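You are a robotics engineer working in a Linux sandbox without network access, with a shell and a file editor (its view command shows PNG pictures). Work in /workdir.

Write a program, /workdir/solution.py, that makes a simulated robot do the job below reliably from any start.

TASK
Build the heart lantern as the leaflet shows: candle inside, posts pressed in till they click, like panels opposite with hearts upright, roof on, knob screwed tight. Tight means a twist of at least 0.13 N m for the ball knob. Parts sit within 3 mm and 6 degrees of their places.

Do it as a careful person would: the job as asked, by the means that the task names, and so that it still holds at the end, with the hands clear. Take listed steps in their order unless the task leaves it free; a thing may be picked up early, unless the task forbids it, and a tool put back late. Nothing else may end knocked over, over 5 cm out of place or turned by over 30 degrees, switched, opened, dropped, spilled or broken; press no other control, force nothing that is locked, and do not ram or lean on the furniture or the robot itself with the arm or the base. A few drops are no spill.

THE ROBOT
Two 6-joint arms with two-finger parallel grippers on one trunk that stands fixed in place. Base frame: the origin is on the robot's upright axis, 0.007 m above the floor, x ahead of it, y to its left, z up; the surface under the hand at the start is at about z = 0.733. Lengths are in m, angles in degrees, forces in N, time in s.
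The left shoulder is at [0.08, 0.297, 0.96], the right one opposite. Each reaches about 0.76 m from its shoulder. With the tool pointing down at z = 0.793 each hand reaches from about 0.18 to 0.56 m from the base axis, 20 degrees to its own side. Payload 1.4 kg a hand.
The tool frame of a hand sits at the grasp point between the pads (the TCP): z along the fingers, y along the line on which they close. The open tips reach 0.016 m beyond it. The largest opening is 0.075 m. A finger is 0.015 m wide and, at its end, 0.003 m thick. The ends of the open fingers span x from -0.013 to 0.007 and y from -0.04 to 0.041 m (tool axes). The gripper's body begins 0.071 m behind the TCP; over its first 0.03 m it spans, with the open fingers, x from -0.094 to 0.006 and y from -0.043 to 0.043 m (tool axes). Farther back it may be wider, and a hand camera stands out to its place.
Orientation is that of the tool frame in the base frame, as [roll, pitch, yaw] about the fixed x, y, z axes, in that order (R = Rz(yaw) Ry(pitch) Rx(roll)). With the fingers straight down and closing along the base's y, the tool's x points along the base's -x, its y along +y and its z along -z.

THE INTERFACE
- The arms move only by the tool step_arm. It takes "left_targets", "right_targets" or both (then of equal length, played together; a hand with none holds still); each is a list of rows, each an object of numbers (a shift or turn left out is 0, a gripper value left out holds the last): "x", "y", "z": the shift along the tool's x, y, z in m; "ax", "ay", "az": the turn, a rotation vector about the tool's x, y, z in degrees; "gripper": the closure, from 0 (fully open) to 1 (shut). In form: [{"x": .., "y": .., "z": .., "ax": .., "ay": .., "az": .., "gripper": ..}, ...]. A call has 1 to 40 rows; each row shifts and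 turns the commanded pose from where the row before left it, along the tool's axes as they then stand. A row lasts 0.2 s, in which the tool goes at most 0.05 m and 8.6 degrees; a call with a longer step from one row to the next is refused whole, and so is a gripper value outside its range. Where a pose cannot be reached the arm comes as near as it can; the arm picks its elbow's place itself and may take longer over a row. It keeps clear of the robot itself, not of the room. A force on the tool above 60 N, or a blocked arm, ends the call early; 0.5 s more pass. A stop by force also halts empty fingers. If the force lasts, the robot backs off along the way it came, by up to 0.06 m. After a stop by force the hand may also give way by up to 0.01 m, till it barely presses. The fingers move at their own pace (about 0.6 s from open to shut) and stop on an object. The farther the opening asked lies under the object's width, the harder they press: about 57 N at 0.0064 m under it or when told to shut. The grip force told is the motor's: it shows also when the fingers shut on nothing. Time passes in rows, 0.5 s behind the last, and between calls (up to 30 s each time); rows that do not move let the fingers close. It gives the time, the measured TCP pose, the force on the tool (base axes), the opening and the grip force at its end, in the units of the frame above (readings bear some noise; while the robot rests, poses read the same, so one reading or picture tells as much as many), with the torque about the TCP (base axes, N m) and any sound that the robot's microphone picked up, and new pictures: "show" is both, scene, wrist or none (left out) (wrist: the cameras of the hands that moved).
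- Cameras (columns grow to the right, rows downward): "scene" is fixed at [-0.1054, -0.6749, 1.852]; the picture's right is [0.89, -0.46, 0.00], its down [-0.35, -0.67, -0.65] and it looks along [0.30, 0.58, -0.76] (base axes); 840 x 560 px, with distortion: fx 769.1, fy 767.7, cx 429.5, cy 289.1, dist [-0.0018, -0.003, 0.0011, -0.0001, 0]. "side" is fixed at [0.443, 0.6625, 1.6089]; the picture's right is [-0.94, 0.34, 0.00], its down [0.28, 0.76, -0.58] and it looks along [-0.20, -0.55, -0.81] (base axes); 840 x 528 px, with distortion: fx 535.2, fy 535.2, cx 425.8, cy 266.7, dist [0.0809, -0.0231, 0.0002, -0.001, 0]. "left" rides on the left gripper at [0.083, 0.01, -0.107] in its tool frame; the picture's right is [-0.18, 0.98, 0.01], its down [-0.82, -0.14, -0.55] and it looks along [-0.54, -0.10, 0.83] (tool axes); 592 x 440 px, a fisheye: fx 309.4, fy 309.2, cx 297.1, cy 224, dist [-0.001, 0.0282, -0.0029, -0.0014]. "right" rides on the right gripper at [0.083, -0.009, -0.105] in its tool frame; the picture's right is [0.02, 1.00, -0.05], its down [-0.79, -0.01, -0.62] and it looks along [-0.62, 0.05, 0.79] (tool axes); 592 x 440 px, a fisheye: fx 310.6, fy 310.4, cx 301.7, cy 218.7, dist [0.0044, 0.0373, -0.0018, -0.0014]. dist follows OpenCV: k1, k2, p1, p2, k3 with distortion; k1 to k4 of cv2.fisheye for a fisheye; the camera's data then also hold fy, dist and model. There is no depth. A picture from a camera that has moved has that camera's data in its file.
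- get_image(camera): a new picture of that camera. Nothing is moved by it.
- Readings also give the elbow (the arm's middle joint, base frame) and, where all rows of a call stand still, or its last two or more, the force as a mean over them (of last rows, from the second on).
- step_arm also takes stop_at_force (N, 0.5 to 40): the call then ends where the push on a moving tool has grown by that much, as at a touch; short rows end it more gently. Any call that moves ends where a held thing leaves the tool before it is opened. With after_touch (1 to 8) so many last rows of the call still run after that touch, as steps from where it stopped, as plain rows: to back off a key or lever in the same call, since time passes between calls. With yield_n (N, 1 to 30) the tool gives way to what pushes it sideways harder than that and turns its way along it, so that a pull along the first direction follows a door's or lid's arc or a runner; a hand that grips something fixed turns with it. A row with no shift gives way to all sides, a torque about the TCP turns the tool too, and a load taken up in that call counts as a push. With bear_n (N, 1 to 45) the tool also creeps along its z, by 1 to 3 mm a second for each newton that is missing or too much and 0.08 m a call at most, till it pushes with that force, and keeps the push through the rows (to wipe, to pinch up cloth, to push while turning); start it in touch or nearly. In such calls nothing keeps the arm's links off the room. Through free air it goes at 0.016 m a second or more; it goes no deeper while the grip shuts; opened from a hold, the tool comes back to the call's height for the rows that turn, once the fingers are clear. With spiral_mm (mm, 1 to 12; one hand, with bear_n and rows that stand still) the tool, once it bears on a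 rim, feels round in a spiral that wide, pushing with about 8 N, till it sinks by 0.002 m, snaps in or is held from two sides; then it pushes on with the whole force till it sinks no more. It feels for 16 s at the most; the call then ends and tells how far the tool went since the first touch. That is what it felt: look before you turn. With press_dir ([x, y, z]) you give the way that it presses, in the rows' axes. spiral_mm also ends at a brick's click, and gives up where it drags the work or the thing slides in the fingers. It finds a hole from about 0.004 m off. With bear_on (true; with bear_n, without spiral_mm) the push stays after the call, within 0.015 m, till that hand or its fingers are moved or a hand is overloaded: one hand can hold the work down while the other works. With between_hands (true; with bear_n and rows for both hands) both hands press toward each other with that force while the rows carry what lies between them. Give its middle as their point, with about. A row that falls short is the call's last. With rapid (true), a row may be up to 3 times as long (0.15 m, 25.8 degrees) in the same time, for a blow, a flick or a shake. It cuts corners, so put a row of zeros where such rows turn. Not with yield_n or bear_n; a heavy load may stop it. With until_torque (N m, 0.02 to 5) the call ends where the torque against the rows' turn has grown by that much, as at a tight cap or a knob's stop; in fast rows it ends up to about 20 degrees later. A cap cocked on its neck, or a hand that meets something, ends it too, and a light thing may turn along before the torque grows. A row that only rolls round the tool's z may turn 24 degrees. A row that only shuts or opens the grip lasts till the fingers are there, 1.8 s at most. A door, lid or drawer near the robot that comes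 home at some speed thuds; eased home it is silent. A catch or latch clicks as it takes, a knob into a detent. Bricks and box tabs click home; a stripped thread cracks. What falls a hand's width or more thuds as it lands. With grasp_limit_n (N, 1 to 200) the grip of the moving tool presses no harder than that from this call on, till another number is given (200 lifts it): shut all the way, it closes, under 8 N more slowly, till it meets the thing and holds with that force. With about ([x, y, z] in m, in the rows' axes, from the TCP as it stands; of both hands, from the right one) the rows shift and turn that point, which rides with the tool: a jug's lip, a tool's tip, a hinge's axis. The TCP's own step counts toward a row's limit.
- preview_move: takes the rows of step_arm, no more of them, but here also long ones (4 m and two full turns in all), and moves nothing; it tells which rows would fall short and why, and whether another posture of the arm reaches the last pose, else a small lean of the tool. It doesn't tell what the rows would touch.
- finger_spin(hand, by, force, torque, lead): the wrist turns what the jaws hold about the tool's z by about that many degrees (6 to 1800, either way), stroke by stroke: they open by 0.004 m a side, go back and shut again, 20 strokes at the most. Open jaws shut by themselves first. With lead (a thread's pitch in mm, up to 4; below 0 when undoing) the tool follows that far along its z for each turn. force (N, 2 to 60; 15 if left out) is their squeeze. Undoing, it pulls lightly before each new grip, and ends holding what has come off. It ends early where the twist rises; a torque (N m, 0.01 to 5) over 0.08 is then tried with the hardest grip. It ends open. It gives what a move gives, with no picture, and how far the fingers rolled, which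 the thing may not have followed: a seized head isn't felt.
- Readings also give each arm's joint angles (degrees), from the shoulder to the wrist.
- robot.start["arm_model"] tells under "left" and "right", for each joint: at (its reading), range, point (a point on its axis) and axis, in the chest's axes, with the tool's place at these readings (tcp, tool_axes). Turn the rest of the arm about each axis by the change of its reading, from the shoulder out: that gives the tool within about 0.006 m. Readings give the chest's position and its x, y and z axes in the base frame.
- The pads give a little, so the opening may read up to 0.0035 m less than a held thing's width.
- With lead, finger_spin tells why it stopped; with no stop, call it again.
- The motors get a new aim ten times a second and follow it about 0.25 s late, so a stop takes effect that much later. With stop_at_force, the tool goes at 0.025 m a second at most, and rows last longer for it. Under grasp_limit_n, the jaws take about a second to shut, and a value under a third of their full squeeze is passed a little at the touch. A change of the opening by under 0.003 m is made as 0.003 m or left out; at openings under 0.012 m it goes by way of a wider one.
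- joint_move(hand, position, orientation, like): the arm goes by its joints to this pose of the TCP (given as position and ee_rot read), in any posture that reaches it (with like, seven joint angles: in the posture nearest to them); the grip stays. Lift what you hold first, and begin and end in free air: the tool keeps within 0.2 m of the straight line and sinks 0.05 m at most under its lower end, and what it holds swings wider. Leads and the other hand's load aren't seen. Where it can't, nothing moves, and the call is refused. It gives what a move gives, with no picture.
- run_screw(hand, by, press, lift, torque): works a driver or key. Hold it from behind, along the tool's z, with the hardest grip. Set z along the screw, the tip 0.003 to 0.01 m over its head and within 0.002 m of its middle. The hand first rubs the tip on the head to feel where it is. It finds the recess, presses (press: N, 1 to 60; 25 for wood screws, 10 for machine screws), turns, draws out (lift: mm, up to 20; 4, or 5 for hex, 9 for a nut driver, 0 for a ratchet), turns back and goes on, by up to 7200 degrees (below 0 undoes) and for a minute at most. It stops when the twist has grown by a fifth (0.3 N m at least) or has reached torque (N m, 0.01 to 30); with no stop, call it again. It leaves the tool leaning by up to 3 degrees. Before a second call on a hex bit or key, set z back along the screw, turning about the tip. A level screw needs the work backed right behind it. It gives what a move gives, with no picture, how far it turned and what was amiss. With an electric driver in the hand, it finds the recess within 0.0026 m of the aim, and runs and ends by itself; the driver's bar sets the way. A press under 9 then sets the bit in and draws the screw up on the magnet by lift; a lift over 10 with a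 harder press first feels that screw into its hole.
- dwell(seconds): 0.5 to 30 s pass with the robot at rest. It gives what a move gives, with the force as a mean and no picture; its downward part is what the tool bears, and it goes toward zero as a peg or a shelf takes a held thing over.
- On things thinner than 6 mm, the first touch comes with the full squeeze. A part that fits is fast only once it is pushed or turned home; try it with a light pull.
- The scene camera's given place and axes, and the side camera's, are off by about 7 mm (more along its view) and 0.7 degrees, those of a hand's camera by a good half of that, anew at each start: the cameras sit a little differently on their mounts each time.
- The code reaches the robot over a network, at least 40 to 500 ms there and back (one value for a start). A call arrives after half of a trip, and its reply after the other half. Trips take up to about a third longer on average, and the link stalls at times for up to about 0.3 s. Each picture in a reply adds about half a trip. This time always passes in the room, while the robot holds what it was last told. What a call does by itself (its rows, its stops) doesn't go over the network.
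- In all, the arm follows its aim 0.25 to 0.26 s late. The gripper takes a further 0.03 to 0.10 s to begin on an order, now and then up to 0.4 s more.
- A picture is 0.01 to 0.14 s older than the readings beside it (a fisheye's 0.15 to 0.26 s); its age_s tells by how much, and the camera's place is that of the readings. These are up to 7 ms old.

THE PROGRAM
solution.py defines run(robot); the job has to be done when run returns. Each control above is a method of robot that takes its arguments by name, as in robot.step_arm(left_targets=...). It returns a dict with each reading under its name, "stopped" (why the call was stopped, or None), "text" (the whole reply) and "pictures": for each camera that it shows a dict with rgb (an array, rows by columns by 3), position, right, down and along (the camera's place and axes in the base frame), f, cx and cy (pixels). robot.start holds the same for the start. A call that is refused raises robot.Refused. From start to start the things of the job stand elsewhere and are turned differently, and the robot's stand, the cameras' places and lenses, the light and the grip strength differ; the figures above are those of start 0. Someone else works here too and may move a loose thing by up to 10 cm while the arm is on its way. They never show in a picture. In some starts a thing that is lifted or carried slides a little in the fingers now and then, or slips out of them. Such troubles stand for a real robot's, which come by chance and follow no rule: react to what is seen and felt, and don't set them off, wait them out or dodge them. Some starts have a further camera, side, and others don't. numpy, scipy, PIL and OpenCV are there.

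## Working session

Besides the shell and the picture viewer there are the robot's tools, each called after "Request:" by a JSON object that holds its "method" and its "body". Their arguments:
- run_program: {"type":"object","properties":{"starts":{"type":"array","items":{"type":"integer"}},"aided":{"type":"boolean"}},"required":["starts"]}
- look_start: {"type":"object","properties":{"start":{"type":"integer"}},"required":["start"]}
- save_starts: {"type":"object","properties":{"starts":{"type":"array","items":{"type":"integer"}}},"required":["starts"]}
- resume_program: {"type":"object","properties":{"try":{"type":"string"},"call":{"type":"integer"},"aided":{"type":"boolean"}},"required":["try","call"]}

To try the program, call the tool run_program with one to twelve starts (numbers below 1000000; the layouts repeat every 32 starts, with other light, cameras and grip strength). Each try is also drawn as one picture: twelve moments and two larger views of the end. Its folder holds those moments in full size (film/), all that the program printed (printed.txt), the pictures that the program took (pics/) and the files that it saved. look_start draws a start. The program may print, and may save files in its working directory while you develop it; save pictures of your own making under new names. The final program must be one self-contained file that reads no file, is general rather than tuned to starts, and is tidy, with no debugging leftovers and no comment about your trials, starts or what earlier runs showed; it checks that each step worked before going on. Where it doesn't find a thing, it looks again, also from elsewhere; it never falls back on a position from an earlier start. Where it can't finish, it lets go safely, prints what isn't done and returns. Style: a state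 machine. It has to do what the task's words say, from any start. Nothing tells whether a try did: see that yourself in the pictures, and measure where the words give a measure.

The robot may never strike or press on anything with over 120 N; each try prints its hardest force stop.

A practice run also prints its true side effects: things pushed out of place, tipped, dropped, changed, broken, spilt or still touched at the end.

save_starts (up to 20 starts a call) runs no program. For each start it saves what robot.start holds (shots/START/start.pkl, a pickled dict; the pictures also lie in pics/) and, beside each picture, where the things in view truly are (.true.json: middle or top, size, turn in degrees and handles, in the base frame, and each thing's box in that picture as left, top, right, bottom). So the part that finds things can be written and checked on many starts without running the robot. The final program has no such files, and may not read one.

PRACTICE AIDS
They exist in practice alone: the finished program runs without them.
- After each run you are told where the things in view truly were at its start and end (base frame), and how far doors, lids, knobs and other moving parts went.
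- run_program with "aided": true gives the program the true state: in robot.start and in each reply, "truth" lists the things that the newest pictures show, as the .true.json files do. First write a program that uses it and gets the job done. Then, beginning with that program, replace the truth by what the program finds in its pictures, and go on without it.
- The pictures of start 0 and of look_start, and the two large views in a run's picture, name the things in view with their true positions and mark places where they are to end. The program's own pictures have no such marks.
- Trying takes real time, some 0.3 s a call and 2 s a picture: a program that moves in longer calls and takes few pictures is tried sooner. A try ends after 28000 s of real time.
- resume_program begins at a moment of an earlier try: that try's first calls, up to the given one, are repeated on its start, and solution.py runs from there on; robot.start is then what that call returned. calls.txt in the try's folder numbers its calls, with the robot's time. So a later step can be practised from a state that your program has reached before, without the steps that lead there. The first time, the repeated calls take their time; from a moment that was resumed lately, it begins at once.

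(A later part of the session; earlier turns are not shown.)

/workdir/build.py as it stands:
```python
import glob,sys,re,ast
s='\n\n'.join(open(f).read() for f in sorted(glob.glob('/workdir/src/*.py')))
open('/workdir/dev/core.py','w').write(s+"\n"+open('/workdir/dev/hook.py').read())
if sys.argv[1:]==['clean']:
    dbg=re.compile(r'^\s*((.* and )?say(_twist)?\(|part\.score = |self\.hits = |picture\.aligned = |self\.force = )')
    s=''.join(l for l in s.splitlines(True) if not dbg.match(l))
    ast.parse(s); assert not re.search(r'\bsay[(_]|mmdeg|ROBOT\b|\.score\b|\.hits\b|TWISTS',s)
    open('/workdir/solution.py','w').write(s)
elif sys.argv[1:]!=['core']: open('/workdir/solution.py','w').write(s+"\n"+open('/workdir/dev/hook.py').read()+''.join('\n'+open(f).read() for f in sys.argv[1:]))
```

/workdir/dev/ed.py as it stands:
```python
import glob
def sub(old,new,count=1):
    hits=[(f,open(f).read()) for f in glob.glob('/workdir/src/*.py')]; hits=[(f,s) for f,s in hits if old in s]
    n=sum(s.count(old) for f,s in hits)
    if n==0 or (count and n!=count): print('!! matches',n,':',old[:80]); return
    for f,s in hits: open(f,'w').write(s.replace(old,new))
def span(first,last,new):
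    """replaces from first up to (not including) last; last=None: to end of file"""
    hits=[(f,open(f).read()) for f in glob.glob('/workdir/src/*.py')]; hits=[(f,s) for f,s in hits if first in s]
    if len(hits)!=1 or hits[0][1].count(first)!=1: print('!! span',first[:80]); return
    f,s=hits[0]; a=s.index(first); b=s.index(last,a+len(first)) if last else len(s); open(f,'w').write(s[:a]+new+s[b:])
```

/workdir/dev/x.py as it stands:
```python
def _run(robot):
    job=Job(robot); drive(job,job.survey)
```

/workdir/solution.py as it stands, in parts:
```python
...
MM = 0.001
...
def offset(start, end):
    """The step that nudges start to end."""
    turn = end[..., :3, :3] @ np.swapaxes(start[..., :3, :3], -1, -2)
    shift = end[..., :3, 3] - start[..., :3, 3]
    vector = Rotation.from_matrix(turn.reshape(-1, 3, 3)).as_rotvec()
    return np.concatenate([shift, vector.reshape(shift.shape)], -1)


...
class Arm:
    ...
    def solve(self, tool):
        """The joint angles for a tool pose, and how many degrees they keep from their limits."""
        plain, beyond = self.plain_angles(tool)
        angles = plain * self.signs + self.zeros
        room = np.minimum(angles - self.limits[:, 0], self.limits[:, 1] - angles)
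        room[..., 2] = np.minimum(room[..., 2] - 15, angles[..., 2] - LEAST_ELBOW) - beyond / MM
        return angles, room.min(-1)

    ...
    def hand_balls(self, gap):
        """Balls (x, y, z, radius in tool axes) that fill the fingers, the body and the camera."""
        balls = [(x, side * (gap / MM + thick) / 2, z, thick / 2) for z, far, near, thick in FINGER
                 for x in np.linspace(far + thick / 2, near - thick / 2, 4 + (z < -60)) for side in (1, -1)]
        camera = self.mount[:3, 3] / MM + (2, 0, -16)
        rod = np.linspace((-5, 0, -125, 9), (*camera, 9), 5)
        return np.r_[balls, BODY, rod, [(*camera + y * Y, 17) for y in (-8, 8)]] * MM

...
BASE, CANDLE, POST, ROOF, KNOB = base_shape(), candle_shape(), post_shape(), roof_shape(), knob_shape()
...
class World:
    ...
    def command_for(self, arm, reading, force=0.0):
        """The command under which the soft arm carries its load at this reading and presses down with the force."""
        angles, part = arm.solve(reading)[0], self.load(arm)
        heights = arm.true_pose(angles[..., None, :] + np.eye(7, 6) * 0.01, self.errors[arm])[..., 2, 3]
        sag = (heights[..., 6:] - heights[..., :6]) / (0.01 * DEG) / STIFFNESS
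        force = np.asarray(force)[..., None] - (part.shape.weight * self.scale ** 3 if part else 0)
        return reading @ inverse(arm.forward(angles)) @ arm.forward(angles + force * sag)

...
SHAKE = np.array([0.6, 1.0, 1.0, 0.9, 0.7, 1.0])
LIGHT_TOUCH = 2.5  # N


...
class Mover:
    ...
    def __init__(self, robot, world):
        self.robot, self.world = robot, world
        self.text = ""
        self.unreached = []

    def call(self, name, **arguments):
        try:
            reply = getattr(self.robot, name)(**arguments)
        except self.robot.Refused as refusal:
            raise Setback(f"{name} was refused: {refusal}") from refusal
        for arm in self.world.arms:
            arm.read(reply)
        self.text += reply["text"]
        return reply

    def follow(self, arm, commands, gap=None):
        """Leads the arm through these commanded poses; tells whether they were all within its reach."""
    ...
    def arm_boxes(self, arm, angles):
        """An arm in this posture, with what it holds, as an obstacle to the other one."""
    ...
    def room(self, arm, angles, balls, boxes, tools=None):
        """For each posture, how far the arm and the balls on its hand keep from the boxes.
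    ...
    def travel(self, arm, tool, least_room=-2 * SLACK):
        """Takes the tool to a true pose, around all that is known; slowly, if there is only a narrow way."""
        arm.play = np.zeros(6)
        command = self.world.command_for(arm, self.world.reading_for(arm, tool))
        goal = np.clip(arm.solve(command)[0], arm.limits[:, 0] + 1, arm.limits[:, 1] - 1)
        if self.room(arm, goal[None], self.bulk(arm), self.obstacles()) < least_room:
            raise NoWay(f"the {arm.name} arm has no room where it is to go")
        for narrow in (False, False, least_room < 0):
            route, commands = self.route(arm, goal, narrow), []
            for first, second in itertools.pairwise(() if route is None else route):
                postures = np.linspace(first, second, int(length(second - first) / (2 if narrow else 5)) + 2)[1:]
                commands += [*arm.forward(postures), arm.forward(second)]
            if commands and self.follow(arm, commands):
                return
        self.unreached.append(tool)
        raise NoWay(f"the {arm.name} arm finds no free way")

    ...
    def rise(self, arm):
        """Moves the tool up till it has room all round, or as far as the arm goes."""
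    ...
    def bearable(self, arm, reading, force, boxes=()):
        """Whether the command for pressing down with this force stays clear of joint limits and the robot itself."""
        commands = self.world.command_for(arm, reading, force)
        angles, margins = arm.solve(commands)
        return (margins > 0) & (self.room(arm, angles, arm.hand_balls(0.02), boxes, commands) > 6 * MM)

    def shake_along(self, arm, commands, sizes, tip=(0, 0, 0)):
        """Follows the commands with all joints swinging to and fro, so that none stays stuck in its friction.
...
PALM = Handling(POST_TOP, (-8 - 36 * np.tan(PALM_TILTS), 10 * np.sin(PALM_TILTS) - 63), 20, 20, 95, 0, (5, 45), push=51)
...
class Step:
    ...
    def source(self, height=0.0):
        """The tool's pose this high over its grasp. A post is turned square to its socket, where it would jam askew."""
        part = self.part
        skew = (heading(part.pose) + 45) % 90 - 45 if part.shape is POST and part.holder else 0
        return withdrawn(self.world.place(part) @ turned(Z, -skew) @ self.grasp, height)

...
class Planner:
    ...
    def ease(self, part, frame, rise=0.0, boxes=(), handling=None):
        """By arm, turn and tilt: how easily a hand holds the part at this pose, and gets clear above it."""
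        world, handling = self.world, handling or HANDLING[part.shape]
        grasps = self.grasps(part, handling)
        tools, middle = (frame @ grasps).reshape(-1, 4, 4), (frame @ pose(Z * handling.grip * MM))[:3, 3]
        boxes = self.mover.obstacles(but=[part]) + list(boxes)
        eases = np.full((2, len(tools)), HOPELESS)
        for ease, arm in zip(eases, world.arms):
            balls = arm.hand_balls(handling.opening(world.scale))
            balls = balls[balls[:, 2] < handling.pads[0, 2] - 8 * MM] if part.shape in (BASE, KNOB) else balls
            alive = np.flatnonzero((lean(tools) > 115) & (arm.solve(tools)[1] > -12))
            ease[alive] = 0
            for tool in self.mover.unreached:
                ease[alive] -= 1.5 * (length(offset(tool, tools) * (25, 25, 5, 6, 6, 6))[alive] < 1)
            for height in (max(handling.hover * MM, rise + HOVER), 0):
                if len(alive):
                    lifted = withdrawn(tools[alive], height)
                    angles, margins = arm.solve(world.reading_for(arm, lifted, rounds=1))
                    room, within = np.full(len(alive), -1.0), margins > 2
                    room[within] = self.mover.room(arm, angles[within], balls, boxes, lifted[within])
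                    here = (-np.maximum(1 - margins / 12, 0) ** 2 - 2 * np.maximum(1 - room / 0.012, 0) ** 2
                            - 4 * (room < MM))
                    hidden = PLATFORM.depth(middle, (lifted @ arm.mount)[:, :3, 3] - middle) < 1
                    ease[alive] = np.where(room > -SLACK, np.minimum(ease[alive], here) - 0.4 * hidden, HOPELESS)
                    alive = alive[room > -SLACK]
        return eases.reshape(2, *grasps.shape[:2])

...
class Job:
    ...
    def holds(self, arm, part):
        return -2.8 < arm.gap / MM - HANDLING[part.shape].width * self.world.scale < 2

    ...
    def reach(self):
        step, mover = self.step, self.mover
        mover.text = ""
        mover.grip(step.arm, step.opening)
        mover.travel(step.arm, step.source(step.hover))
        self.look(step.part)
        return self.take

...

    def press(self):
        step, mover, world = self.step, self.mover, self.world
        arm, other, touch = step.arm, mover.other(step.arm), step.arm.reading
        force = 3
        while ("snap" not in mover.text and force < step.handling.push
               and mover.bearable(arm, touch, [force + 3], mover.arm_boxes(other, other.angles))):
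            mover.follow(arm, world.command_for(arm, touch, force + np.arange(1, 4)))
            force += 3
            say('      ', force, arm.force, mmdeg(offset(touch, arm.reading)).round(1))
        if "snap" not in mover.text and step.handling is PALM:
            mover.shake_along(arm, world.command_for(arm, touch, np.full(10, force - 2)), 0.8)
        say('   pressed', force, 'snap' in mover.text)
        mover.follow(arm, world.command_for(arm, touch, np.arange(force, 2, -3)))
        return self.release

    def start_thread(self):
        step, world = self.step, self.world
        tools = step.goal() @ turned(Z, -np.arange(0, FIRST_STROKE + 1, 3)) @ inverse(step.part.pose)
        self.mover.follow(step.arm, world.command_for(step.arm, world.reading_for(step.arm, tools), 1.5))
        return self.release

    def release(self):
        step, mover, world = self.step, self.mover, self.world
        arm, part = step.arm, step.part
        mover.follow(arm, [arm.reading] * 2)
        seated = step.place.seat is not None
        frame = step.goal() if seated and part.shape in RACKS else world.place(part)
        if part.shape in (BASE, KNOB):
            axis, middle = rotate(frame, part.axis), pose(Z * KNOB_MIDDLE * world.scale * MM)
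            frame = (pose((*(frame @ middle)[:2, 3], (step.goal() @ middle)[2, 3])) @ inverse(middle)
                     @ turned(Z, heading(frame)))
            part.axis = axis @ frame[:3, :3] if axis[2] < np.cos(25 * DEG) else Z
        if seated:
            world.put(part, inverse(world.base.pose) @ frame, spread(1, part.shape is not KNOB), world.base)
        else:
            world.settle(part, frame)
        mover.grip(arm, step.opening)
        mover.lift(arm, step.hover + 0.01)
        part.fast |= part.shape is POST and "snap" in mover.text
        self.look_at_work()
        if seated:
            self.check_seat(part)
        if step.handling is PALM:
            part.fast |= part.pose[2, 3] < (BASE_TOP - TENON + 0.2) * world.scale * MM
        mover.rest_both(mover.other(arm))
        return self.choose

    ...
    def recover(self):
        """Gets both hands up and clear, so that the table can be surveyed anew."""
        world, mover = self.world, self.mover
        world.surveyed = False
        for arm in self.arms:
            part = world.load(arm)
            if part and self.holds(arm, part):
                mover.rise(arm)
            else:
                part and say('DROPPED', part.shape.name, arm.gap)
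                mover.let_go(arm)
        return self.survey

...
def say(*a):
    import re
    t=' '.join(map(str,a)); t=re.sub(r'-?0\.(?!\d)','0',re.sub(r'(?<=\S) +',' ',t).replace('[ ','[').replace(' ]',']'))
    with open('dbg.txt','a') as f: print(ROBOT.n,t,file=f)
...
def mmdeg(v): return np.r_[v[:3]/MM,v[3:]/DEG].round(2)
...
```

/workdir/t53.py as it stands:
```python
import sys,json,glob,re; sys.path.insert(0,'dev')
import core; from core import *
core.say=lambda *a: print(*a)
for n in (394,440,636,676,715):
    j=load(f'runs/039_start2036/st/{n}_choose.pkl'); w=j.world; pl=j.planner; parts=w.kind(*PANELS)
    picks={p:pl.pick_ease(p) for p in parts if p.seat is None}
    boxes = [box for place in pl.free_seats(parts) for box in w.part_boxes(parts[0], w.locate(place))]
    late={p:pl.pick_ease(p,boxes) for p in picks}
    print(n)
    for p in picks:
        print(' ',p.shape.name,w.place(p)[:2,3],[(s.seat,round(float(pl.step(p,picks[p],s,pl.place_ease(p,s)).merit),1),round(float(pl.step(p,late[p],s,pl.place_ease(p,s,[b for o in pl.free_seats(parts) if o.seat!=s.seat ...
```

```bash
cd /workdir && export OMP_NUM_THREADS=1 OPENBLAS_NUM_THREADS=1; cat > /tmp/e.py <<'EOF'
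from ed import *
span('''    def press(self):''','''    def start_thread(self):''','''    def press(self):
        """Presses a post down ever harder till it clicks, or till the arm can do no more and is stopped."""
        step, mover, world = self.step, self.mover, self.world
        arm, other, touch = step.arm, mover.other(step.arm), step.arm.reading
        force = 3
        with contextlib.suppress(Setback):
            while (not mover.clicked and force < step.handling.push
                   and mover.bearable(arm, touch, [force + 3], mover.arm_boxes(other, other.angles))):
                mover.follow(arm, world.command_for(arm, touch, force + np.arange(1, 4)))
                force += 3
                say('      ', force, arm.force, mmdeg(offset(touch, arm.reading)).round(1))
            if not mover.clicked and step.handling is PALM:
                mover.shake_along(arm, world.command_for(arm, touch, np.full(10, force - 2)), 0.8)
            say('   pressed', force, mover.clicked)
            mover.follow(arm, world.command_for(arm, touch, np.arange(force, 2, -3)))
        if not mover.clicked and step.handling is PALM:
            mover.shunned.append(step.source())
        return self.release

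''')
sub('''        self.text = ""
        self.unreached = []''','''        self.clicked = False  # whether a catch was heard since the present step began
        self.shunned = []  # tool poses that have not served''')
sub('''        self.text += reply["text"]''','''        self.clicked |= "snap" in reply["text"]''')
sub('''        mover.text = ""
''','''        mover.clicked = False
''')
sub('''part.shape is POST and "snap" in mover.text''','''part.shape is POST and mover.clicked''')
sub('self.unreached.append','self.shunned.append',2)
sub('self.mover.unreached','self.mover.shunned')
sub('''            if part and self.holds(arm, part):
                mover.rise(arm)''','''            if part and self.holds(arm, part) and not mover.clicked:
                mover.rise(arm)''')
sub('''        """Whether the command for pressing down with this force stays clear of joint limits and the robot itself."""
        commands = self.world.command_for(arm, reading, force)
        angles, margins = arm.solve(commands)
        return (margins > 0) & (self.room(arm, angles, arm.hand_balls(0.02), boxes, commands) > 6 * MM)
''','''        """Whether the command for pressing down with this force stays within the joints' limits and off the robot."""
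        commands = self.world.command_for(arm, reading, force)
        angles, margins = arm.solve(commands)
        return ((margins > 0) & (np.abs(angles - arm.solve(reading)[0]).max(-1) < MOST_LAG)
                & (self.room(arm, angles, arm.hand_balls(0.02), boxes, commands) > 6 * MM))
''')
sub('''LIGHT_TOUCH = 2.5  # N
''','''MOST_LAG = 21  # degrees; an arm with a joint this far behind its command counts as blocked
LIGHT_TOUCH = 2.5  # N
''')
sub('''                    room, within = np.full(len(alive), -1.0), margins > 2
''','''                    room, within = np.full(len(alive), -1.0), margins > (-1 if height > handling.hover * MM else 2)
''')
sub('''                    here = (-np.maximum(1 - margins / 12, 0) ** 2 - 2 * np.maximum(1 - room / 0.012, 0) ** 2
                            - 4 * (room < MM))
''','''                    here = (-np.maximum(1 - margins / 12, 0) ** 2 - 0.8 * np.maximum(2 - margins, 0)
                            - 2 * np.maximum(1 - room / 0.012, 0) ** 2 - 4 * (room < MM))
''')
EOF
PYTHONPATH=dev python3 /tmp/e.py; python3 build.py clean && python3 dev/lint.py; grep -n "\.text\|unreached" solution.py; sed -i 's/^    j=load(\(.*\)); w=j.world; pl/    j=load(\1); j.mover.shunned=[]; w=j.world; pl/' t53.py; python3 t53.py | head -10; grep -h SOUND runs/03[3-9]_*/dbg.txt | cut -d' ' -f3- | sort | uniq -c
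```

```text
once: ['run']
unused globals: []
attrs never read: set()
long: []
394
  pink panel [0.33 0.33] [(0, -0.3, -0.3), (1, -0.0, -0.0), (2, -1.9, -1.9), (3, -0.0, -0.0)]
  grey panel [0.29 0.34] [(0, -0.3, -0.3), (1, -0.0, -0.0), (2, -2.0, -2.0), (3, -0.0, -0.0)]
  pink panel [0.43 0.33] [(0, -0.3, -0.3), (1, -0.0, -0.0), (2, -1.3, -1.3), (3, -0.0, -0.0)]
  grey panel [0.38 0.33] [(0, -0.3, -0.3), (1, -0.0, -0.0), (2, -1.8, -1.8), (3, -0.0, -0.0)]
440
  pink panel [0.33 0.33] [(0, -0.3, -0.3), (1, -0.0, -0.0), (2, -1.9, -1.9), (3, -0.0, -0.0)]
  grey panel [0.29 0.34] [(0, -0.3, -0.3), (1, -0.0, -0.0), (2, -2.0, -2.0), (3, -0.0, -0.0)]
  pink panel [0.44 0.32] [(0, -0.3, -0.3), (1, -0.0, -0.0), (2, -1.5, -1.5), (3, -0.0, -0.0)]
  grey panel [0.38 0.33] [(0, -0.3, -0.3), (1, -0.0, -0.0), (2, -1.7, -1.7), (3, -0.0, -0.0)]
    232 heard: snap
```

```bash
cd /workdir && python3 - <<'EOF'
import glob,numpy as np
for d in sorted(glob.glob('runs/039_*')):
    T=[list(map(int,l.split()[2:])) for l in open(d+'/dbg.txt') if l.split()[1:2]==['twist']]
    if not T: continue
    n0=len(T[0]); fast=sum([t for t in T[:-2] if len(t)<n0*1.8],[]); slow=sum([t for t in T[:-1] if len(t)>=n0*1.8],[])
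    allv=sum(T,[]); slow=[v for v in allv[len(fast):-14]]
    print(d[-4:],'fast',np.mean(fast).round(1),np.std(fast).round(1),max(fast),'slow',len(slow),np.mean(slow).round(1),np.std(slow).round(1),max(slow),'end',*allv[-16:])
EOF
```

```text
2020 fast 7.4 2.3 13 slow 98 5.8 2.5 12 end 9 6 3 5 3 7 7 6 16 16 15 14 21 22 29 39
2028 fast 6.8 2.7 12 slow 72 4.8 2.6 12 end 1 3 9 -1 3 3 4 4 6 7 10 18 14 16 17 37
2029 fast 5.4 2.3 12 slow 67 4.2 2.6 10 end 8 3 3 5 8 4 10 4 8 8 10 15 15 10 29 36
2030 fast 7.0 2.3 12 slow 41 5.4 2.2 11 end 5 5 4 10 7 9 12 11 8 13 15 25 28 29 29 53
2031 fast 5.5 2.4 11 slow 61 4.1 3.1 11 end 8 3 6 7 7 3 3 5 6 4 4 6 13 11 11 32
2033 fast 6.7 3.4 14 slow 55 7.3 4.4 20 end 20 8 16 0 8 16 2 12 7 11 10 9 10 18 13 32
2034 fast 5.0 2.5 10 slow 20 3.2 3.1 8 end 4 2 2 -5 3 -3 3 5 2 6 5 9 14 21 23 35
2035 fast 6.5 2.5 12 slow 51 5.4 2.8 12 end 1 8 3 3 7 3 8 7 10 15 12 21 26 17 28 35
2036 fast 5.2 2.3 11 slow 69 4.7 2.7 12 end 7 8 4 6 7 4 4 5 8 18 18 23 27 21 22 39
2037 fast 7.2 2.8 14 slow 85 6.2 2.8 15 end 6 15 12 12 11 4 9 8 4 6 14 18 22 25 29 32
2038 fast 5.4 2.6 11 slow 61 5.2 2.2 9 end 1 5 4 6 2 10 7 5 17 12 15 22 21 16 21 43
```

```bash
cd /workdir && python3 build.py dev/x.py
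```

```text
(no output)
```

Request:
{"method": "run_program", "body": {"starts": [2032,2039,2040,2041,2042,2043,2044,2045,2046,2047,2064,2068]}}

```text
start 2032: the program ran to its end; ended at 4645 s after 1964 calls; force stops 0; side effects: none; picture: runs/040_start2032/film.png
truly, at the start (base frame, m): lantern base middle [0.445, 0.034, 0.773], turned -156.0 degrees; flameless candle middle [0.301, -0.034, 0.798], turned 109.0 degrees; lantern panel middle [0.361, 0.24, 0.823], turned -86.0 degrees; lantern panel middle [0.446, 0.242, 0.823], turned 97.0 degrees; lantern panel middle [0.521, 0.25, 0.823], turned -86.0 degrees; lantern panel middle [0.414, 0.243, 0.823], turned 94.0 degrees; lantern roof middle [0.422, -0.311, 0.793], turned -46.0 degrees; lantern post middle [0.616, -0.332, 0.831], turned -75.0 degrees; lantern post middle [0.608, -0.274, 0.831], turned 7.0 degrees; lantern post middle [0.599, -0.216, 0.831], turned -178.0 degrees; lantern post middle [0.59, -0.158, 0.831], turned 8.0 degrees; ball knob middle [0.558, 0.036, 0.771], turned -99.0 degrees; lantern project board middle [0.439, -0.002, 0.754], turned -80.0 degrees; panel rack middle [0.441, 0.245, 0.772], turned -176.0 degrees
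truly, at the end (base frame, m): lantern base middle [0.465, 0.004, 0.773], turned 142.0 degrees; flameless candle middle [0.464, 0.003, 0.821], turned 71.0 degrees; lantern panel middle [0.495, 0.042, 0.838], turned -37.0 degrees; lantern panel middle [0.426, 0.035, 0.838], turned 52.0 degrees; lantern panel middle [0.504, -0.026, 0.838], turned -128.0 degrees; lantern panel middle [0.435, -0.035, 0.838], turned 143.0 degrees; lantern roof middle [0.465, 0.004, 0.924], turned -129.0 degrees; lantern post middle [0.533, 0.013, 0.834], turned -129.0 degrees; lantern post middle [0.473, -0.064, 0.834], turned -37.0 degrees; lantern post middle [0.396, -0.005, 0.834], turned 142.0 degrees; lantern post middle [0.456, 0.072, 0.834], turned 50.0 degrees; ball knob middle [0.465, 0.004, 0.963], turned -89.0 degrees; panel rack middle [0.437, 0.243, 0.772], turned -177.0 degrees
Setback the fingers did not close on the knob

start 2039: the program ran to its end; ended at 2227 s after 1312 calls; force stops 0; side effects: none; picture: runs/040_start2039/film.png
truly, at the start (base frame, m): lantern base middle [0.482, -0.082, 0.77], turned 7.0 degrees; flameless candle middle [0.537, 0.105, 0.796], turned 130.0 degrees; lantern panel middle [0.466, 0.27, 0.822], turned -16.0 degrees; lantern panel middle [0.457, 0.237, 0.822], turned 165.0 degrees; lantern panel middle [0.421, 0.107, 0.822], turned 165.0 degrees; lantern panel middle [0.436, 0.161, 0.822], turned 164.0 degrees; lantern roof middle [0.318, -0.374, 0.791], turned 77.0 degrees; lantern post middle [0.522, -0.398, 0.831], turned -77.0 degrees; lantern post middle [0.508, -0.338, 0.831], turned -161.0 degrees; lantern post middle [0.495, -0.278, 0.831], turned -167.0 degrees; lantern post middle [0.481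, -0.218, 0.831], turned -71.0 degrees; ball knob middle [0.633, -0.303, 0.759], turned 22.0 degrees; post rack middle [0.501, -0.308, 0.765], turned 103.0 degrees; lantern project board middle [0.417, -0.051, 0.75], turned -91.0 degrees; panel rack middle [0.443, 0.189, 0.769], turned 74.0 degrees
truly, at the end (base frame, m): lantern base middle [0.335, -0.048, 0.77], turned 0.0 degrees; flameless candle middle [0.335, -0.048, 0.821], turned 104.0 degrees; lantern panel middle [0.386, -0.047, 0.839], turned -90.0 degrees; lantern panel middle [0.334, -0.099, 0.839], turned 180.0 degrees; lantern panel middle [0.335, 0.004, 0.839], turned -180.0 degrees; lantern panel middle [0.284, -0.048, 0.839], turned 90.0 degrees; lantern roof middle [0.335, -0.048, 0.929], turned -1.0 degrees; lantern post middle [0.386, -0.099, 0.834], turned -91.0 degrees; lantern post middle [0.284, -0.099, 0.834], turned -180.0 degrees; lantern post middle [0.284, 0.004, 0.834], turned -91.0 degrees; lantern post middle [0.386, 0.004, 0.834], turned -90.0 degrees; ball knob middle [0.335, -0.048, 0.97], turned 157.0 degrees; post rack middle [0.501, -0.308, 0.765], turned 103.0 degrees; panel rack middle [0.444, 0.188, 0.769], turned 74.0 degrees

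start 2040: the program ran to its end; ended at 1853 s after 967 calls; force stops 0; side effects: none; picture: runs/040_start2040/film.png
truly, at the start (base frame, m): lantern base middle [0.399, 0.176, 0.766], turned -6.0 degrees; flameless candle middle [0.559, 0.335, 0.789], turned -101.0 degrees; lantern panel middle [0.335, 0.343, 0.813], turned -81.0 degrees; lantern panel middle [0.386, 0.351, 0.813], turned -81.0 degrees; lantern panel middle [0.486, 0.366, 0.813], turned -81.0 degrees; lantern panel middle [0.436, 0.359, 0.813], turned -81.0 degrees; lantern roof middle [0.408, -0.043, 0.785], turned -27.0 degrees; lantern post middle [0.542, -0.178, 0.821], turned 79.0 degrees; lantern post middle [0.547, -0.123, 0.821], turned 1.0 degrees; lantern post middle [0.552, -0.068, 0.821], turned -89.0 degrees; lantern post middle [0.557, -0.012, 0.821], turned 1.0 degrees; ball knob middle [0.642, -0.086, 0.755], turned 85.0 degrees; panel rack middle [0.411, 0.355, 0.764], turned 9.0 degrees; lantern project board middle [0.422, 0.134, 0.747], turned -81.0 degrees; post rack middle [0.55, -0.095, 0.761], turned 85.0 degrees
truly, at the end (base frame, m): lantern base middle [0.397, 0.178, 0.766], turned -7.0 degrees; flameless candle middle [0.396, 0.178, 0.811], turned 105.0 degrees; lantern panel middle [0.39, 0.133, 0.828], turned 173.0 degrees; lantern panel middle [0.35, 0.184, 0.828], turned 83.0 degrees; lantern panel middle [0.442, 0.173, 0.828], turned 83.0 degrees; lantern panel middle [0.402, 0.224, 0.828], turned 172.0 degrees; lantern roof middle [0.397, 0.178, 0.909], turned -8.0 degrees; lantern post middle [0.345, 0.138, 0.823], turned 172.0 degrees; lantern post middle [0.357, 0.23, 0.823], turned 82.0 degrees; lantern post middle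 [0.437, 0.126, 0.823], turned -8.0 degrees; lantern post middle [0.449, 0.218, 0.823], turned -8.0 degrees; ball knob middle [0.397, 0.178, 0.946], turned 87.0 degrees; panel rack middle [0.41, 0.355, 0.764], turned 9.0 degrees; lantern project board middle [0.422, 0.135, 0.747], turned -81.0 degrees

start 2041: the program ran to its end; ended at 1692 s after 923 calls; force stops 0; side effects: none; picture: runs/040_start2041/film.png
truly, at the start (base frame, m): lantern base middle [0.317, -0.065, 0.755], turned -3.0 degrees; flameless candle middle [0.243, 0.091, 0.78], turned -107.0 degrees; lantern panel middle [0.397, 0.252, 0.805], turned -159.0 degrees; lantern panel middle [0.406, 0.197, 0.805], turned -159.0 degrees; lantern panel middle [0.409, 0.166, 0.805], turned -154.0 degrees; lantern panel middle [0.446, 0.095, 0.805], turned -159.0 degrees; lantern roof middle [0.231, -0.386, 0.775], turned 170.0 degrees; lantern post middle [0.402, -0.385, 0.814], turned 148.0 degrees; lantern post middle [0.427, -0.332, 0.814], turned -116.0 degrees; lantern post middle [0.453, -0.279, 0.814], turned -20.0 degrees; lantern post middle [0.479, -0.225, 0.814], turned 150.0 degrees; ball knob middle [0.493, 0.028, 0.753], turned 103.0 degrees; post rack middle [0.44, -0.305, 0.75], turned 64.0 degrees; panel rack middle [0.416, 0.171, 0.754], turned -69.0 degrees; lantern project board middle [0.355, -0.065, 0.735], turned -96.0 degrees; lantern leaflet middle [0.666, -0.1, 0.858], turned -98.0 degrees
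truly, at the end (base frame, m): lantern base middle [0.314, -0.063, 0.755], turned -4.0 degrees; flameless candle middle [0.314, -0.064, 0.804], turned -18.0 degrees; lantern panel middle [0.316, -0.014, 0.821], turned 176.0 degrees; lantern panel middle [0.265, -0.06, 0.821], turned 86.0 degrees; lantern panel middle [0.363, -0.066, 0.821], turned 86.0 degrees; lantern panel middle [0.311, -0.112, 0.821], turned 177.0 degrees; lantern roof middle [0.313, -0.062, 0.908], turned 176.0 degrees; lantern post middle [0.36, -0.116, 0.817], turned 86.0 degrees; lantern post middle [0.262, -0.109, 0.817], turned 176.0 degrees; lantern post middle [0.268, -0.011, 0.817], turned 86.0 degrees; lantern post middle [0.366, -0.017, 0.817], turned 87.0 degrees; ball knob middle [0.313, -0.062, 0.947], turned -9.0 degrees; post rack middle [0.439, -0.305, 0.75], turned 64.0 degrees; panel rack middle [0.416, 0.171, 0.754], turned -69.0 degrees

start 2042: the program ran to its end; ended at 1634 s after 914 calls; force stops 0; side effects: none; picture: runs/040_start2042/film.png
truly, at the start (base frame, m): lantern base middle [0.405, 0.092, 0.755], turned 102.0 degrees; flameless candle middle [0.345, 0.518, 0.779], turned 23.0 degrees; lantern panel middle [0.387, 0.451, 0.803], turned 15.0 degrees; lantern panel middle [0.395, 0.399, 0.803], turned -165.0 degrees; lantern panel middle [0.421, 0.299, 0.803], turned -165.0 degrees; lantern panel middle [0.398, 0.371, 0.803], turned -171.0 degrees; lantern roof middle [0.384, -0.123, 0.775], turned 100.0 degrees; lantern post middle [0.6, 0.031, 0.811], turned 89.0 degrees; lantern post middle [0.599, -0.025, 0.811], turned 89.0 degrees; lantern post middle [0.598, -0.081, 0.811], turned 95.0 degrees; lantern post middle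 [0.596, -0.138, 0.811], turned 175.0 degrees; ball knob middle [0.257, 0.246, 0.754], turned 53.0 degrees; lantern project board middle [0.43, 0.144, 0.736], turned -76.0 degrees; panel rack middle [0.402, 0.374, 0.754], turned -75.0 degrees; post rack middle [0.598, -0.053, 0.751], turned -91.0 degrees
truly, at the end (base frame, m): lantern base middle [0.402, 0.091, 0.755], turned 100.0 degrees; flameless candle middle [0.401, 0.091, 0.802], turned 27.0 degrees; lantern panel middle [0.41, 0.045, 0.818], turned 10.0 degrees; lantern panel middle [0.356, 0.083, 0.818], turned 100.0 degrees; lantern panel middle [0.448, 0.099, 0.818], turned 100.0 degrees; lantern panel middle [0.394, 0.137, 0.818], turned -170.0 degrees; lantern roof middle [0.402, 0.091, 0.9], turned 99.0 degrees; lantern post middle [0.348, 0.128, 0.814], turned 11.0 degrees; lantern post middle [0.44, 0.145, 0.814], turned 100.0 degrees; lantern post middle [0.457, 0.053, 0.814], turned 100.0 degrees; lantern post middle [0.364, 0.036, 0.814], turned -170.0 degrees; ball knob middle [0.402, 0.091, 0.938], turned -83.0 degrees; panel rack middle [0.402, 0.374, 0.754], turned -75.0 degrees; lantern project board middle [0.43, 0.144, 0.736], turned -76.0 degrees

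start 2043: the program ran to its end; ended at 1612 s after 876 calls; force stops 0; side effects: none; picture: runs/040_start2043/film.png
truly, at the start (base frame, m): lantern base middle [0.357, 0.105, 0.756], turned -79.0 degrees; flameless candle middle [0.214, 0.108, 0.779], turned 15.0 degrees; lantern panel middle [0.408, 0.344, 0.803], turned -108.0 degrees; lantern panel middle [0.457, 0.328, 0.803], turned -108.0 degrees; lantern panel middle [0.33, 0.363, 0.803], turned 67.0 degrees; lantern panel middle [0.36, 0.359, 0.803], turned 72.0 degrees; lantern roof middle [0.354, -0.181, 0.775], turned -20.0 degrees; lantern post middle [0.529, -0.214, 0.811], turned 103.0 degrees; lantern post middle [0.52, -0.159, 0.811], turned 4.0 degrees; lantern post middle [0.51, -0.105, 0.811], turned -80.0 degrees; lantern post middle [0.501, -0.05, 0.811], turned 94.0 degrees; ball knob middle [0.505, 0.061, 0.754], turned -91.0 degrees; lantern project board middle [0.369, 0.113, 0.737], turned -82.0 degrees; panel rack middle [0.384, 0.352, 0.755], turned 162.0 degrees; lantern leaflet middle [0.678, 0.128, 0.862], turned -85.0 degrees; pink t-shirt middle [0.53, -0.728, 0.761], its own corners (two of the hem, then the upper outer ends) [[0.466, -0.719, 0.734], [0.506, -0.801, 0.734], [0.54, -0.824, 0.734], [0.475, -0.653, 0.734]], the middle of its top edge [0.632, -0.735, 0.735], 20% lying open
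truly, at the end (base frame, m): lantern base middle [0.358, 0.109, 0.756], turned -80.0 degrees; flameless candle middle [0.359, 0.11, 0.802], turned -9.0 degrees; lantern panel middle [0.312, 0.102, 0.818], turned 100.0 degrees; lantern panel middle [0.365, 0.063, 0.818], turned -170.0 degrees; lantern panel middle [0.35, 0.155, 0.818], turned 10.0 degrees; lantern panel middle [0.404, 0.117, 0.818], turned -80.0 degrees; lantern roof middle [0.359, 0.11, 0.899], turned -81.0 degrees; lantern post middle [0.411, 0.071, 0.814], turned 99.0 degrees; lantern post middle [0.32, 0.056, 0.814], turned 10.0 degrees; lantern post middle [0.305, 0.147, 0.814], turned 9.0 degrees; lantern post middle [0.396, 0.162, 0.814], turned 101.0 degrees; ball knob middle [0.359, 0.11, 0.935], turned 106.0 degrees; panel rack middle [0.383, 0.352, 0.755], turned 162.0 degrees; lantern project board middle [0.37, 0.113, 0.737], turned -82.0 degrees
Setback the knob is not where it was

start 2044: the program ran to its end; ended at 1570 s after 878 calls; force stops 0; side effects: none; picture: runs/040_start2044/film.png
truly, at the start (base frame, m): lantern base middle [0.461, -0.136, 0.761], turned 116.0 degrees; flameless candle middle [0.343, 0.164, 0.788], turned 109.0 degrees; lantern panel middle [0.496, 0.135, 0.815], turned 160.0 degrees; lantern panel middle [0.468, 0.089, 0.815], turned 154.0 degrees; lantern panel middle [0.438, 0.058, 0.815], turned -28.0 degrees; lantern panel middle [0.411, 0.006, 0.815], turned -28.0 degrees; lantern roof middle [0.238, -0.453, 0.782], turned 74.0 degrees; lantern post middle [0.359, -0.511, 0.824], turned 54.0 degrees; lantern post middle [0.392, -0.457, 0.824], turned 142.0 degrees; lantern post middle [0.425, -0.402, 0.824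], turned -25.0 degrees; lantern post middle [0.458, -0.348, 0.824], turned -25.0 degrees; ball knob middle [0.261, 0.08, 0.759], turned -113.0 degrees; lantern project board middle [0.375, -0.141, 0.74], turned -103.0 degrees; post rack middle [0.408, -0.429, 0.755], turned 59.0 degrees; panel rack middle [0.452, 0.083, 0.759], turned -118.0 degrees; lantern leaflet middle [0.684, -0.251, 0.864], turned -97.0 degrees
truly, at the end (base frame, m): lantern base middle [0.299, -0.133, 0.761], turned 180.0 degrees; flameless candle middle [0.3, -0.133, 0.813], turned -10.0 degrees; lantern panel middle [0.299, -0.079, 0.832], turned 180.0 degrees; lantern panel middle [0.353, -0.133, 0.832], turned 90.0 degrees; lantern panel middle [0.246, -0.133, 0.832], turned -90.0 degrees; lantern panel middle [0.299, -0.186, 0.832], turned 0.0 degrees; lantern roof middle [0.298, -0.132, 0.925], turned -90.0 degrees; lantern post middle [0.353, -0.08, 0.827], turned -1.0 degrees; lantern post middle [0.246, -0.186, 0.827], turned 90.0 degrees; lantern post middle [0.247, -0.08, 0.827], turned 0.0 degrees; lantern post middle [0.352, -0.186, 0.827], turned -90.0 degrees; ball knob middle [0.298, -0.132, 0.968], turned 175.0 degrees; post rack middle [0.408, -0.429, 0.755], turned 59.0 degrees; lantern project board middle [0.375, -0.141, 0.74], turned -103.0 degrees

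start 2045: the program ran to its end; ended at 1739 s after 1055 calls; force stops 0; side effects: none; picture: runs/040_start2045/film.png
truly, at the start (base frame, m): lantern base middle [0.392, -0.084, 0.772], turned -85.0 degrees; flameless candle middle [0.562, -0.034, 0.799], turned -7.0 degrees; lantern panel middle [0.523, 0.072, 0.826], turned 7.0 degrees; lantern panel middle [0.519, 0.104, 0.826], turned -1.0 degrees; lantern panel middle [0.502, 0.244, 0.826], turned 7.0 degrees; lantern panel middle [0.509, 0.187, 0.826], turned 7.0 degrees; lantern roof middle [0.315, -0.459, 0.793], turned -167.0 degrees; lantern post middle [0.502, -0.216, 0.835], turned 84.0 degrees; lantern post middle [0.496, -0.279, 0.835], turned 85.0 degrees; lantern post middle [0.491, -0.341, 0.835], turned 85.0 degrees; lantern post middle [0.486, -0.404, 0.835], turned 92.0 degrees; ball knob middle [0.398, -0.188, 0.771], turned -10.0 degrees; panel rack middle [0.513, 0.158, 0.771], turned 97.0 degrees; post rack middle [0.494, -0.31, 0.767], turned -95.0 degrees
truly, at the end (base frame, m): lantern base middle [0.393, -0.087, 0.772], turned -85.0 degrees; flameless candle middle [0.394, -0.086, 0.824], turned -17.0 degrees; lantern panel middle [0.397, -0.139, 0.843], turned 5.0 degrees; lantern panel middle [0.444, -0.082, 0.843], turned -85.0 degrees; lantern panel middle [0.34, -0.09, 0.843], turned -85.0 degrees; lantern panel middle [0.388, -0.034, 0.843], turned 5.0 degrees; lantern roof middle [0.393, -0.087, 0.935], turned -176.0 degrees; lantern post middle [0.441, -0.03, 0.838], turned 95.0 degrees; lantern post middle [0.336, -0.039, 0.838], turned -175.0 degrees; lantern post middle [0.449, -0.135, 0.838], turned 95.0 degrees; lantern post middle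 [0.345, -0.143, 0.838], turned 95.0 degrees; ball knob middle [0.393, -0.087, 0.977], turned -14.0 degrees; post rack middle [0.493, -0.31, 0.767], turned -95.0 degrees; panel rack middle [0.513, 0.158, 0.771], turned 97.0 degrees

start 2046: the program ran to its end; ended at 1916 s after 889 calls; force stops 0; side effects: none; picture: runs/040_start2046/film.png
truly, at the start (base frame, m): lantern base middle [0.482, -0.042, 0.761], turned 34.0 degrees; flameless candle middle [0.278, 0.305, 0.786], turned -98.0 degrees; lantern panel middle [0.333, 0.242, 0.811], turned -107.0 degrees; lantern panel middle [0.385, 0.226, 0.811], turned -107.0 degrees; lantern panel middle [0.488, 0.194, 0.811], turned 72.0 degrees; lantern panel middle [0.436, 0.21, 0.811], turned -107.0 degrees; lantern roof middle [0.361, -0.327, 0.781], turned 65.0 degrees; lantern post middle [0.592, -0.306, 0.82], turned -79.0 degrees; lantern post middle [0.581, -0.249, 0.82], turned -170.0 degrees; lantern post middle [0.569, -0.191, 0.82], turned -163.0 degrees; lantern post middle [0.558, -0.133, 0.82], turned 95.0 degrees; ball knob middle [0.235, 0.037, 0.759], turned -68.0 degrees; lantern project board middle [0.412, -0.007, 0.742], turned -81.0 degrees; panel rack middle [0.41, 0.218, 0.76], turned -17.0 degrees; post rack middle [0.575, -0.22, 0.756], turned 101.0 degrees
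truly, at the end (base frame, m): lantern base middle [0.395, 0.006, 0.761], turned 0.0 degrees; flameless candle middle [0.395, 0.006, 0.81], turned -174.0 degrees; lantern panel middle [0.333, 0.242, 0.811], turned -107.0 degrees; lantern panel middle [0.385, 0.226, 0.811], turned -107.0 degrees; lantern panel middle [0.488, 0.194, 0.811], turned 72.0 degrees; lantern panel middle [0.436, 0.21, 0.811], turned -107.0 degrees; lantern roof middle [0.361, -0.327, 0.781], turned 65.0 degrees; lantern post middle [0.519, 0.082, 0.756], turned -71.0 degrees; lantern post middle [0.346, 0.055, 0.823], turned -90.0 degrees; lantern post middle [0.346, -0.043, 0.823], turned 179.0 degrees; lantern post middle [0.444, 0.056, 0.823], turned 89.0 degrees; ball knob middle [0.235, 0.037, 0.759], turned -68.0 degrees; panel rack middle [0.41, 0.218, 0.76], turned -17.0 degrees
Setback the right arm was stopped: stopped in row 20 (right hand): the held thing left the tool; the commanded pose is now the measured one
Setback the post is not where it was
Setback the post is not in sight
Setback the post is not in sight
Setback the post is not in sight
Setback the post is not in sight
Setback the post is not in sight
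Setback the post is not in sight
Setback the post is not in sight
Setback the post is not in sight
Setback the post is not in sight
Not done: the post is not in its place.
Not done: the pink panel is not in its place.
Not done: the grey panel is not in its place.
Not done: the pink panel is not in its place.
Not done: the grey panel is not in its place.
Not done: the roof is not in its place.
Not done: the knob is not in its place.

start 2047: the program ran to its end; ended at 1711 s after 917 calls; force stops 0; side effects: none; picture: runs/040_start2047/film.png
truly, at the start (base frame, m): lantern base middle [0.434, -0.142, 0.755], turned 145.0 degrees; flameless candle middle [0.571, 0.239, 0.782], turned -118.0 degrees; lantern panel middle [0.618, 0.059, 0.808], turned 63.0 degrees; lantern panel middle [0.568, 0.085, 0.808], turned -117.0 degrees; lantern panel middle [0.466, 0.136, 0.808], turned 63.0 degrees; lantern panel middle [0.496, 0.11, 0.808], turned -113.0 degrees; lantern roof middle [0.317, -0.38, 0.777], turned -115.0 degrees; lantern post middle [0.437, -0.489, 0.817], turned -117.0 degrees; lantern post middle [0.465, -0.434, 0.817], turned -117.0 degrees; lantern post middle [0.493, -0.379, 0.817], turned 147.0 degrees; lantern post middle [0.52, -0.324, 0.817], turned -117.0 degrees; ball knob middle [0.416, -0.288, 0.754], turned -15.0 degrees; post rack middle [0.479, -0.407, 0.75], turned 63.0 degrees; lantern project board middle [0.444, -0.132, 0.735], turned -103.0 degrees; panel rack middle [0.542, 0.097, 0.754], turned -27.0 degrees
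truly, at the end (base frame, m): lantern base middle [0.434, -0.145, 0.755], turned 143.0 degrees; flameless candle middle [0.435, -0.144, 0.806], turned -170.0 degrees; lantern panel middle [0.465, -0.103, 0.824], turned -37.0 degrees; lantern panel middle [0.475, -0.176, 0.824], turned -127.0 degrees; lantern panel middle [0.393, -0.114, 0.824], turned 53.0 degrees; lantern panel middle [0.403, -0.185, 0.824], turned 143.0 degrees; lantern roof middle [0.434, -0.145, 0.914], turned -128.0 degrees; lantern post middle [0.506, -0.135, 0.82], turned -127.0 degrees; lantern post middle [0.444, -0.217, 0.82], turned 143.0 degrees; lantern post middle [0.362, -0.155, 0.82], turned 53.0 degrees; lantern post middle [0.424, -0.073, 0.82], turned -128.0 degrees; ball knob middle [0.434, -0.145, 0.956], turned -72.0 degrees; post rack middle [0.478, -0.407, 0.75], turned 63.0 degrees; lantern project board middle [0.444, -0.132, 0.735], turned -103.0 degrees

start 2064: the program ran to its end; ended at 1737 s after 1021 calls; force stops 0; side effects: none; picture: runs/040_start2064/film.png
truly, at the start (base frame, m): lantern base middle [0.445, 0.034, 0.773], turned -156.0 degrees; flameless candle middle [0.301, -0.034, 0.798], turned 109.0 degrees; lantern panel middle [0.361, 0.24, 0.823], turned -86.0 degrees; lantern panel middle [0.446, 0.242, 0.823], turned 97.0 degrees; lantern panel middle [0.521, 0.25, 0.823], turned -86.0 degrees; lantern panel middle [0.414, 0.243, 0.823], turned 94.0 degrees; lantern roof middle [0.422, -0.311, 0.793], turned -46.0 degrees; lantern post middle [0.616, -0.332, 0.831], turned -75.0 degrees; lantern post middle [0.608, -0.274, 0.831], turned 7.0 degrees; lantern post middle [0.599, -0.216, 0.831], turned -178.0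 degrees; lantern post middle [0.59, -0.158, 0.831], turned 8.0 degrees; ball knob middle [0.558, 0.036, 0.771], turned -99.0 degrees; panel rack middle [0.441, 0.245, 0.772], turned -176.0 degrees; lantern project board middle [0.439, -0.002, 0.754], turned -80.0 degrees
truly, at the end (base frame, m): lantern base middle [0.403, 0.067, 0.773], turned 179.0 degrees; flameless candle middle [0.404, 0.066, 0.821], turned 109.0 degrees; lantern panel middle [0.403, 0.116, 0.838], turned 0.0 degrees; lantern panel middle [0.354, 0.068, 0.838], turned 89.0 degrees; lantern panel middle [0.452, 0.067, 0.838], turned -91.0 degrees; lantern panel middle [0.402, 0.019, 0.838], turned 179.0 degrees; lantern roof middle [0.403, 0.067, 0.924], turned -92.0 degrees; lantern post middle [0.453, 0.115, 0.834], turned -1.0 degrees; lantern post middle [0.354, 0.019, 0.834], turned 0.0 degrees; lantern post middle [0.451, 0.018, 0.834], turned 179.0 degrees; lantern post middle [0.355, 0.116, 0.834], turned 89.0 degrees; ball knob middle [0.403, 0.067, 0.963], turned -120.0 degrees; panel rack middle [0.44, 0.245, 0.772], turned -176.0 degrees

start 2068: the program ran to its end; ended at 1573 s after 919 calls; force stops 0; side effects: none; picture: runs/040_start2068/film.png
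truly, at the start (base frame, m): lantern base middle [0.327, 0.129, 0.768], turned 167.0 degrees; flameless candle middle [0.211, 0.221, 0.795], turned -162.0 degrees; lantern panel middle [0.294, 0.34, 0.821], turned -95.0 degrees; lantern panel middle [0.334, 0.336, 0.821], turned -95.0 degrees; lantern panel middle [0.432, 0.332, 0.821], turned -95.0 degrees; lantern panel middle [0.391, 0.331, 0.821], turned -95.0 degrees; lantern roof middle [0.346, -0.216, 0.79], turned -175.0 degrees; lantern post middle [0.539, -0.214, 0.83], turned -172.0 degrees; lantern post middle [0.533, -0.152, 0.83], turned -85.0 degrees; lantern post middle [0.527, -0.09, 0.83], turned -91.0 degrees; lantern post middle [0.522, -0.028, 0.83], turned -91.0 degrees; ball knob middle [0.269, -0.049, 0.767], turned 10.0 degrees; panel rack middle [0.363, 0.333, 0.767], turned -5.0 degrees; lantern project board middle [0.377, 0.106, 0.748], turned -76.0 degrees; post rack middle [0.53, -0.121, 0.763], turned 95.0 degrees; lantern leaflet middle [0.685, 0.193, 0.872], turned -83.0 degrees
truly, at the end (base frame, m): lantern base middle [0.328, 0.132, 0.768], turned 166.0 degrees; flameless candle middle [0.329, 0.133, 0.82], turned -90.0 degrees; lantern panel middle [0.315, 0.082, 0.838], turned 166.0 degrees; lantern panel middle [0.278, 0.145, 0.838], turned 76.0 degrees; lantern panel middle [0.378, 0.121, 0.838], turned -104.0 degrees; lantern panel middle [0.34, 0.183, 0.838], turned 166.0 degrees; lantern roof middle [0.329, 0.133, 0.928], turned 166.0 degrees; lantern post middle [0.366, 0.07, 0.833], turned -104.0 degrees; lantern post middle [0.266, 0.094, 0.833], turned -104.0 degrees; lantern post middle [0.391, 0.17, 0.833], turned -14.0 degrees; lantern post middle [0.29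, 0.195, 0.833], turned -14.0 degrees; ball knob middle [0.329, 0.133, 0.97], turned -135.0 degrees; panel rack middle [0.363, 0.334, 0.767], turned -5.0 degrees; lantern project board middle [0.378, 0.106, 0.748], turned -76.0 degrees
```

```bash
cd /workdir && export OMP_NUM_THREADS=1 OPENBLAS_NUM_THREADS=1; python3 dev/brief.py 040 70 | sed -e 's/<[0-9]* CONFIRM[^>]*>//g' | grep -E "2032|2046" | cut -c1-1500; grep -v "CONFIRM" runs/040_start2046/dbg.txt | awk '/PLAN post/{n++} n==4' | head -48 | cut -c1-220
```

```text
040_start2032 |54:knobR35relay|91:candL15.|127:postR30.9N |166:palmR30 <192 STOP stopped in row 3 (right hand): the arm was blocked; the comma>|201:postR30 <218 NOWAY left False> <218 NOWAY left False>.21N  <242 NOWAY left False> <242 NOWAY left False>|246:palmL524 |299:postR30.21N |344:palmR530 |374:postR35.21N |419:palmL1533 |477:paneL25....|566:paneL40..|642:paneL35..|717:paneL55(-1.26)..|795:roofR30.|836:knobL40.. <910 STROKE 0 60 25.0 -0.1054041598705004> <1832 SETBACK the fingers did not close on the knob>  <1889 BASE [np.float64(0.26), np.float64(0.27)] [24.06 -13.77 -1.58 0 0> SITS [-0.1 0.24 -5.46 -0.09 0.09 0.49] <1889 STROKE 1 60 30.0 -0.12363290297449883> <1964 FINISH 0> x40  20 20 38  [0.03 -0.2 7.06] base 23.8  [0.02 0.1 0.67] base 52.4
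040_start2046 |89:candL15 <105 NOWAY left False>.|125:postR30 <143 STOP stopped in row 20 (right hand): the held thing left the tool;> <144 SETBACK the right arm was stopped: stopped in row 20 (right hand):> <145 DROPPED post 0.0>  <201 ONBASE 0.15>|201:postR25.6 |241:postR30.6 |279:postR25.6 |317:postR25 <322   look post rack [0.56 0.58 0.39 4.] [0 0 0 0 0 0] post [0.08 0.16> <322 SETBACK the post is not where it was>  <379 ONBASE 0.1> 379 SURVEY 0.983 [('post', np.float64(0.36))] <379 SETBACK the post is not in sight>  <435 ONBASE 0.11> 435 SURVEY 0.983 [('post', np.float64(0.37))] <435 SETBACK the post is not in sight>  <491 ONBASE 0.1> 491 SURVEY 0.983 [('post', np.float64(0.33))] <491 SETBACK the post is not in sight>  <547 ONBASE 0.12> 547 SURVEY 0.983 [('post', np.float64(0.36))] <547 SETBACK the post is not in sight>  <603 ONBASE 0.11> 603 SURVEY 0.983 [('post', np.float64(0.3))] <603 SETBACK the post is not in sight>  <659 ONBASE 0.1> 659 SURVEY 0.983 [('post', np.float64(0.33))] <659 SETBACK the post is not in sight>  <715 ONBASE 0.1> 715 SURVEY 0.983 [('post', np.float64(0.35))] <715 SETBACK the post is not in sight>  <771 ONBASE 0.1> 771 SURVEY 0.983 [('post', np.float64(0.31))] <771 SETBACK the post is not in sight>  <827 ONBASE 0.11> 827 SURVEY 0.983 [('post', np.float64(0.29))] <827 SETBACK the post is not in sight>  <883 ONBASE 0.11> 883 SURVEY 0.983 [('post', np.float64(0.33))] <889 FINISH 7>
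279 PLAN post right seat 2 tilt 25 -0.03
279 STATE reach
284   look post rack [0.62 0.65 0.4 4.] [0 0 0 0 0 -0.1] post [0.97 0] [0.2 -0.2 0 0 0 -0.4] al [0.76 0.12] [0.57 0.2] 
284   odd [('post', 96, np.float64(0.09))]
284 STATE take
290   look post rack [0.62 0.62 0.39 4.] [0.1 0 0 0 0 0] post [0.93 0] [0 0 0 0 0 0.1] al [0.76 0.1] [0.55 0] 
290   odd [('post', 106, np.float64(0.12))]
290    slip [-0.5 -0.3 -1.9 -0.1 -0.2 0.2]
291    gap 0.0192 19.6 54.8
295   look post rack [0.46 0.48 0.31 4.] [-0.3 0 0 0 0 0.1] post [0.75 0.76 0.64 4.] [-0.5 0.1 0.2 0.1 -0.6 0] al [0.77 0.17] [0.47 0] 
295   odd [('post', 105, np.float64(0.07))]
295 STATE line_up
300   look base [0.89 0] [-0.1 -0.3 0 0 0 -0.1] post [0.76 0.93 0.58 4.] [-1.2 0 3.2 -0.2 -1.5 -0.3] al [0.71 0] [0.73 0] 
300   odd [('post', 183, np.float64(0.23))]
305   look base [0.89 0] [0.1 0 0 0 0 0] post [0.91 0] [0 0 -0.1 0 0 0] al [0.72 0] [0.7 0.13] 
305   odd [('post', 183, np.float64(0.23))]
305 STATE insert
306    PECK [-0.5 -0.7 -7.2 -0.2 0.3 0.2]
307    down [-0.5 -0.3 0.4 0 0.2 -0.2]
307 STATE press
308 SOUND heard: snap
308        6 [-1.7 -0.9 3.7] [-0.6 0.1 -1.1 -0.3 0 0]
308    pressed 6 True
309 STATE release
315   look base [0.9 0] [0 -0.1 0 0 0 0] post [0.92 0] [0 0.2 0 0.1 -0.2 -0.3] al [0.7 0.14] [0.74 0.17] 
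315   odd [('post', 183, np.float64(0.23))]
315    SITS [-0.2 0.08 0.04 0.08 -0.16 -0.32]
317 STATE choose
```

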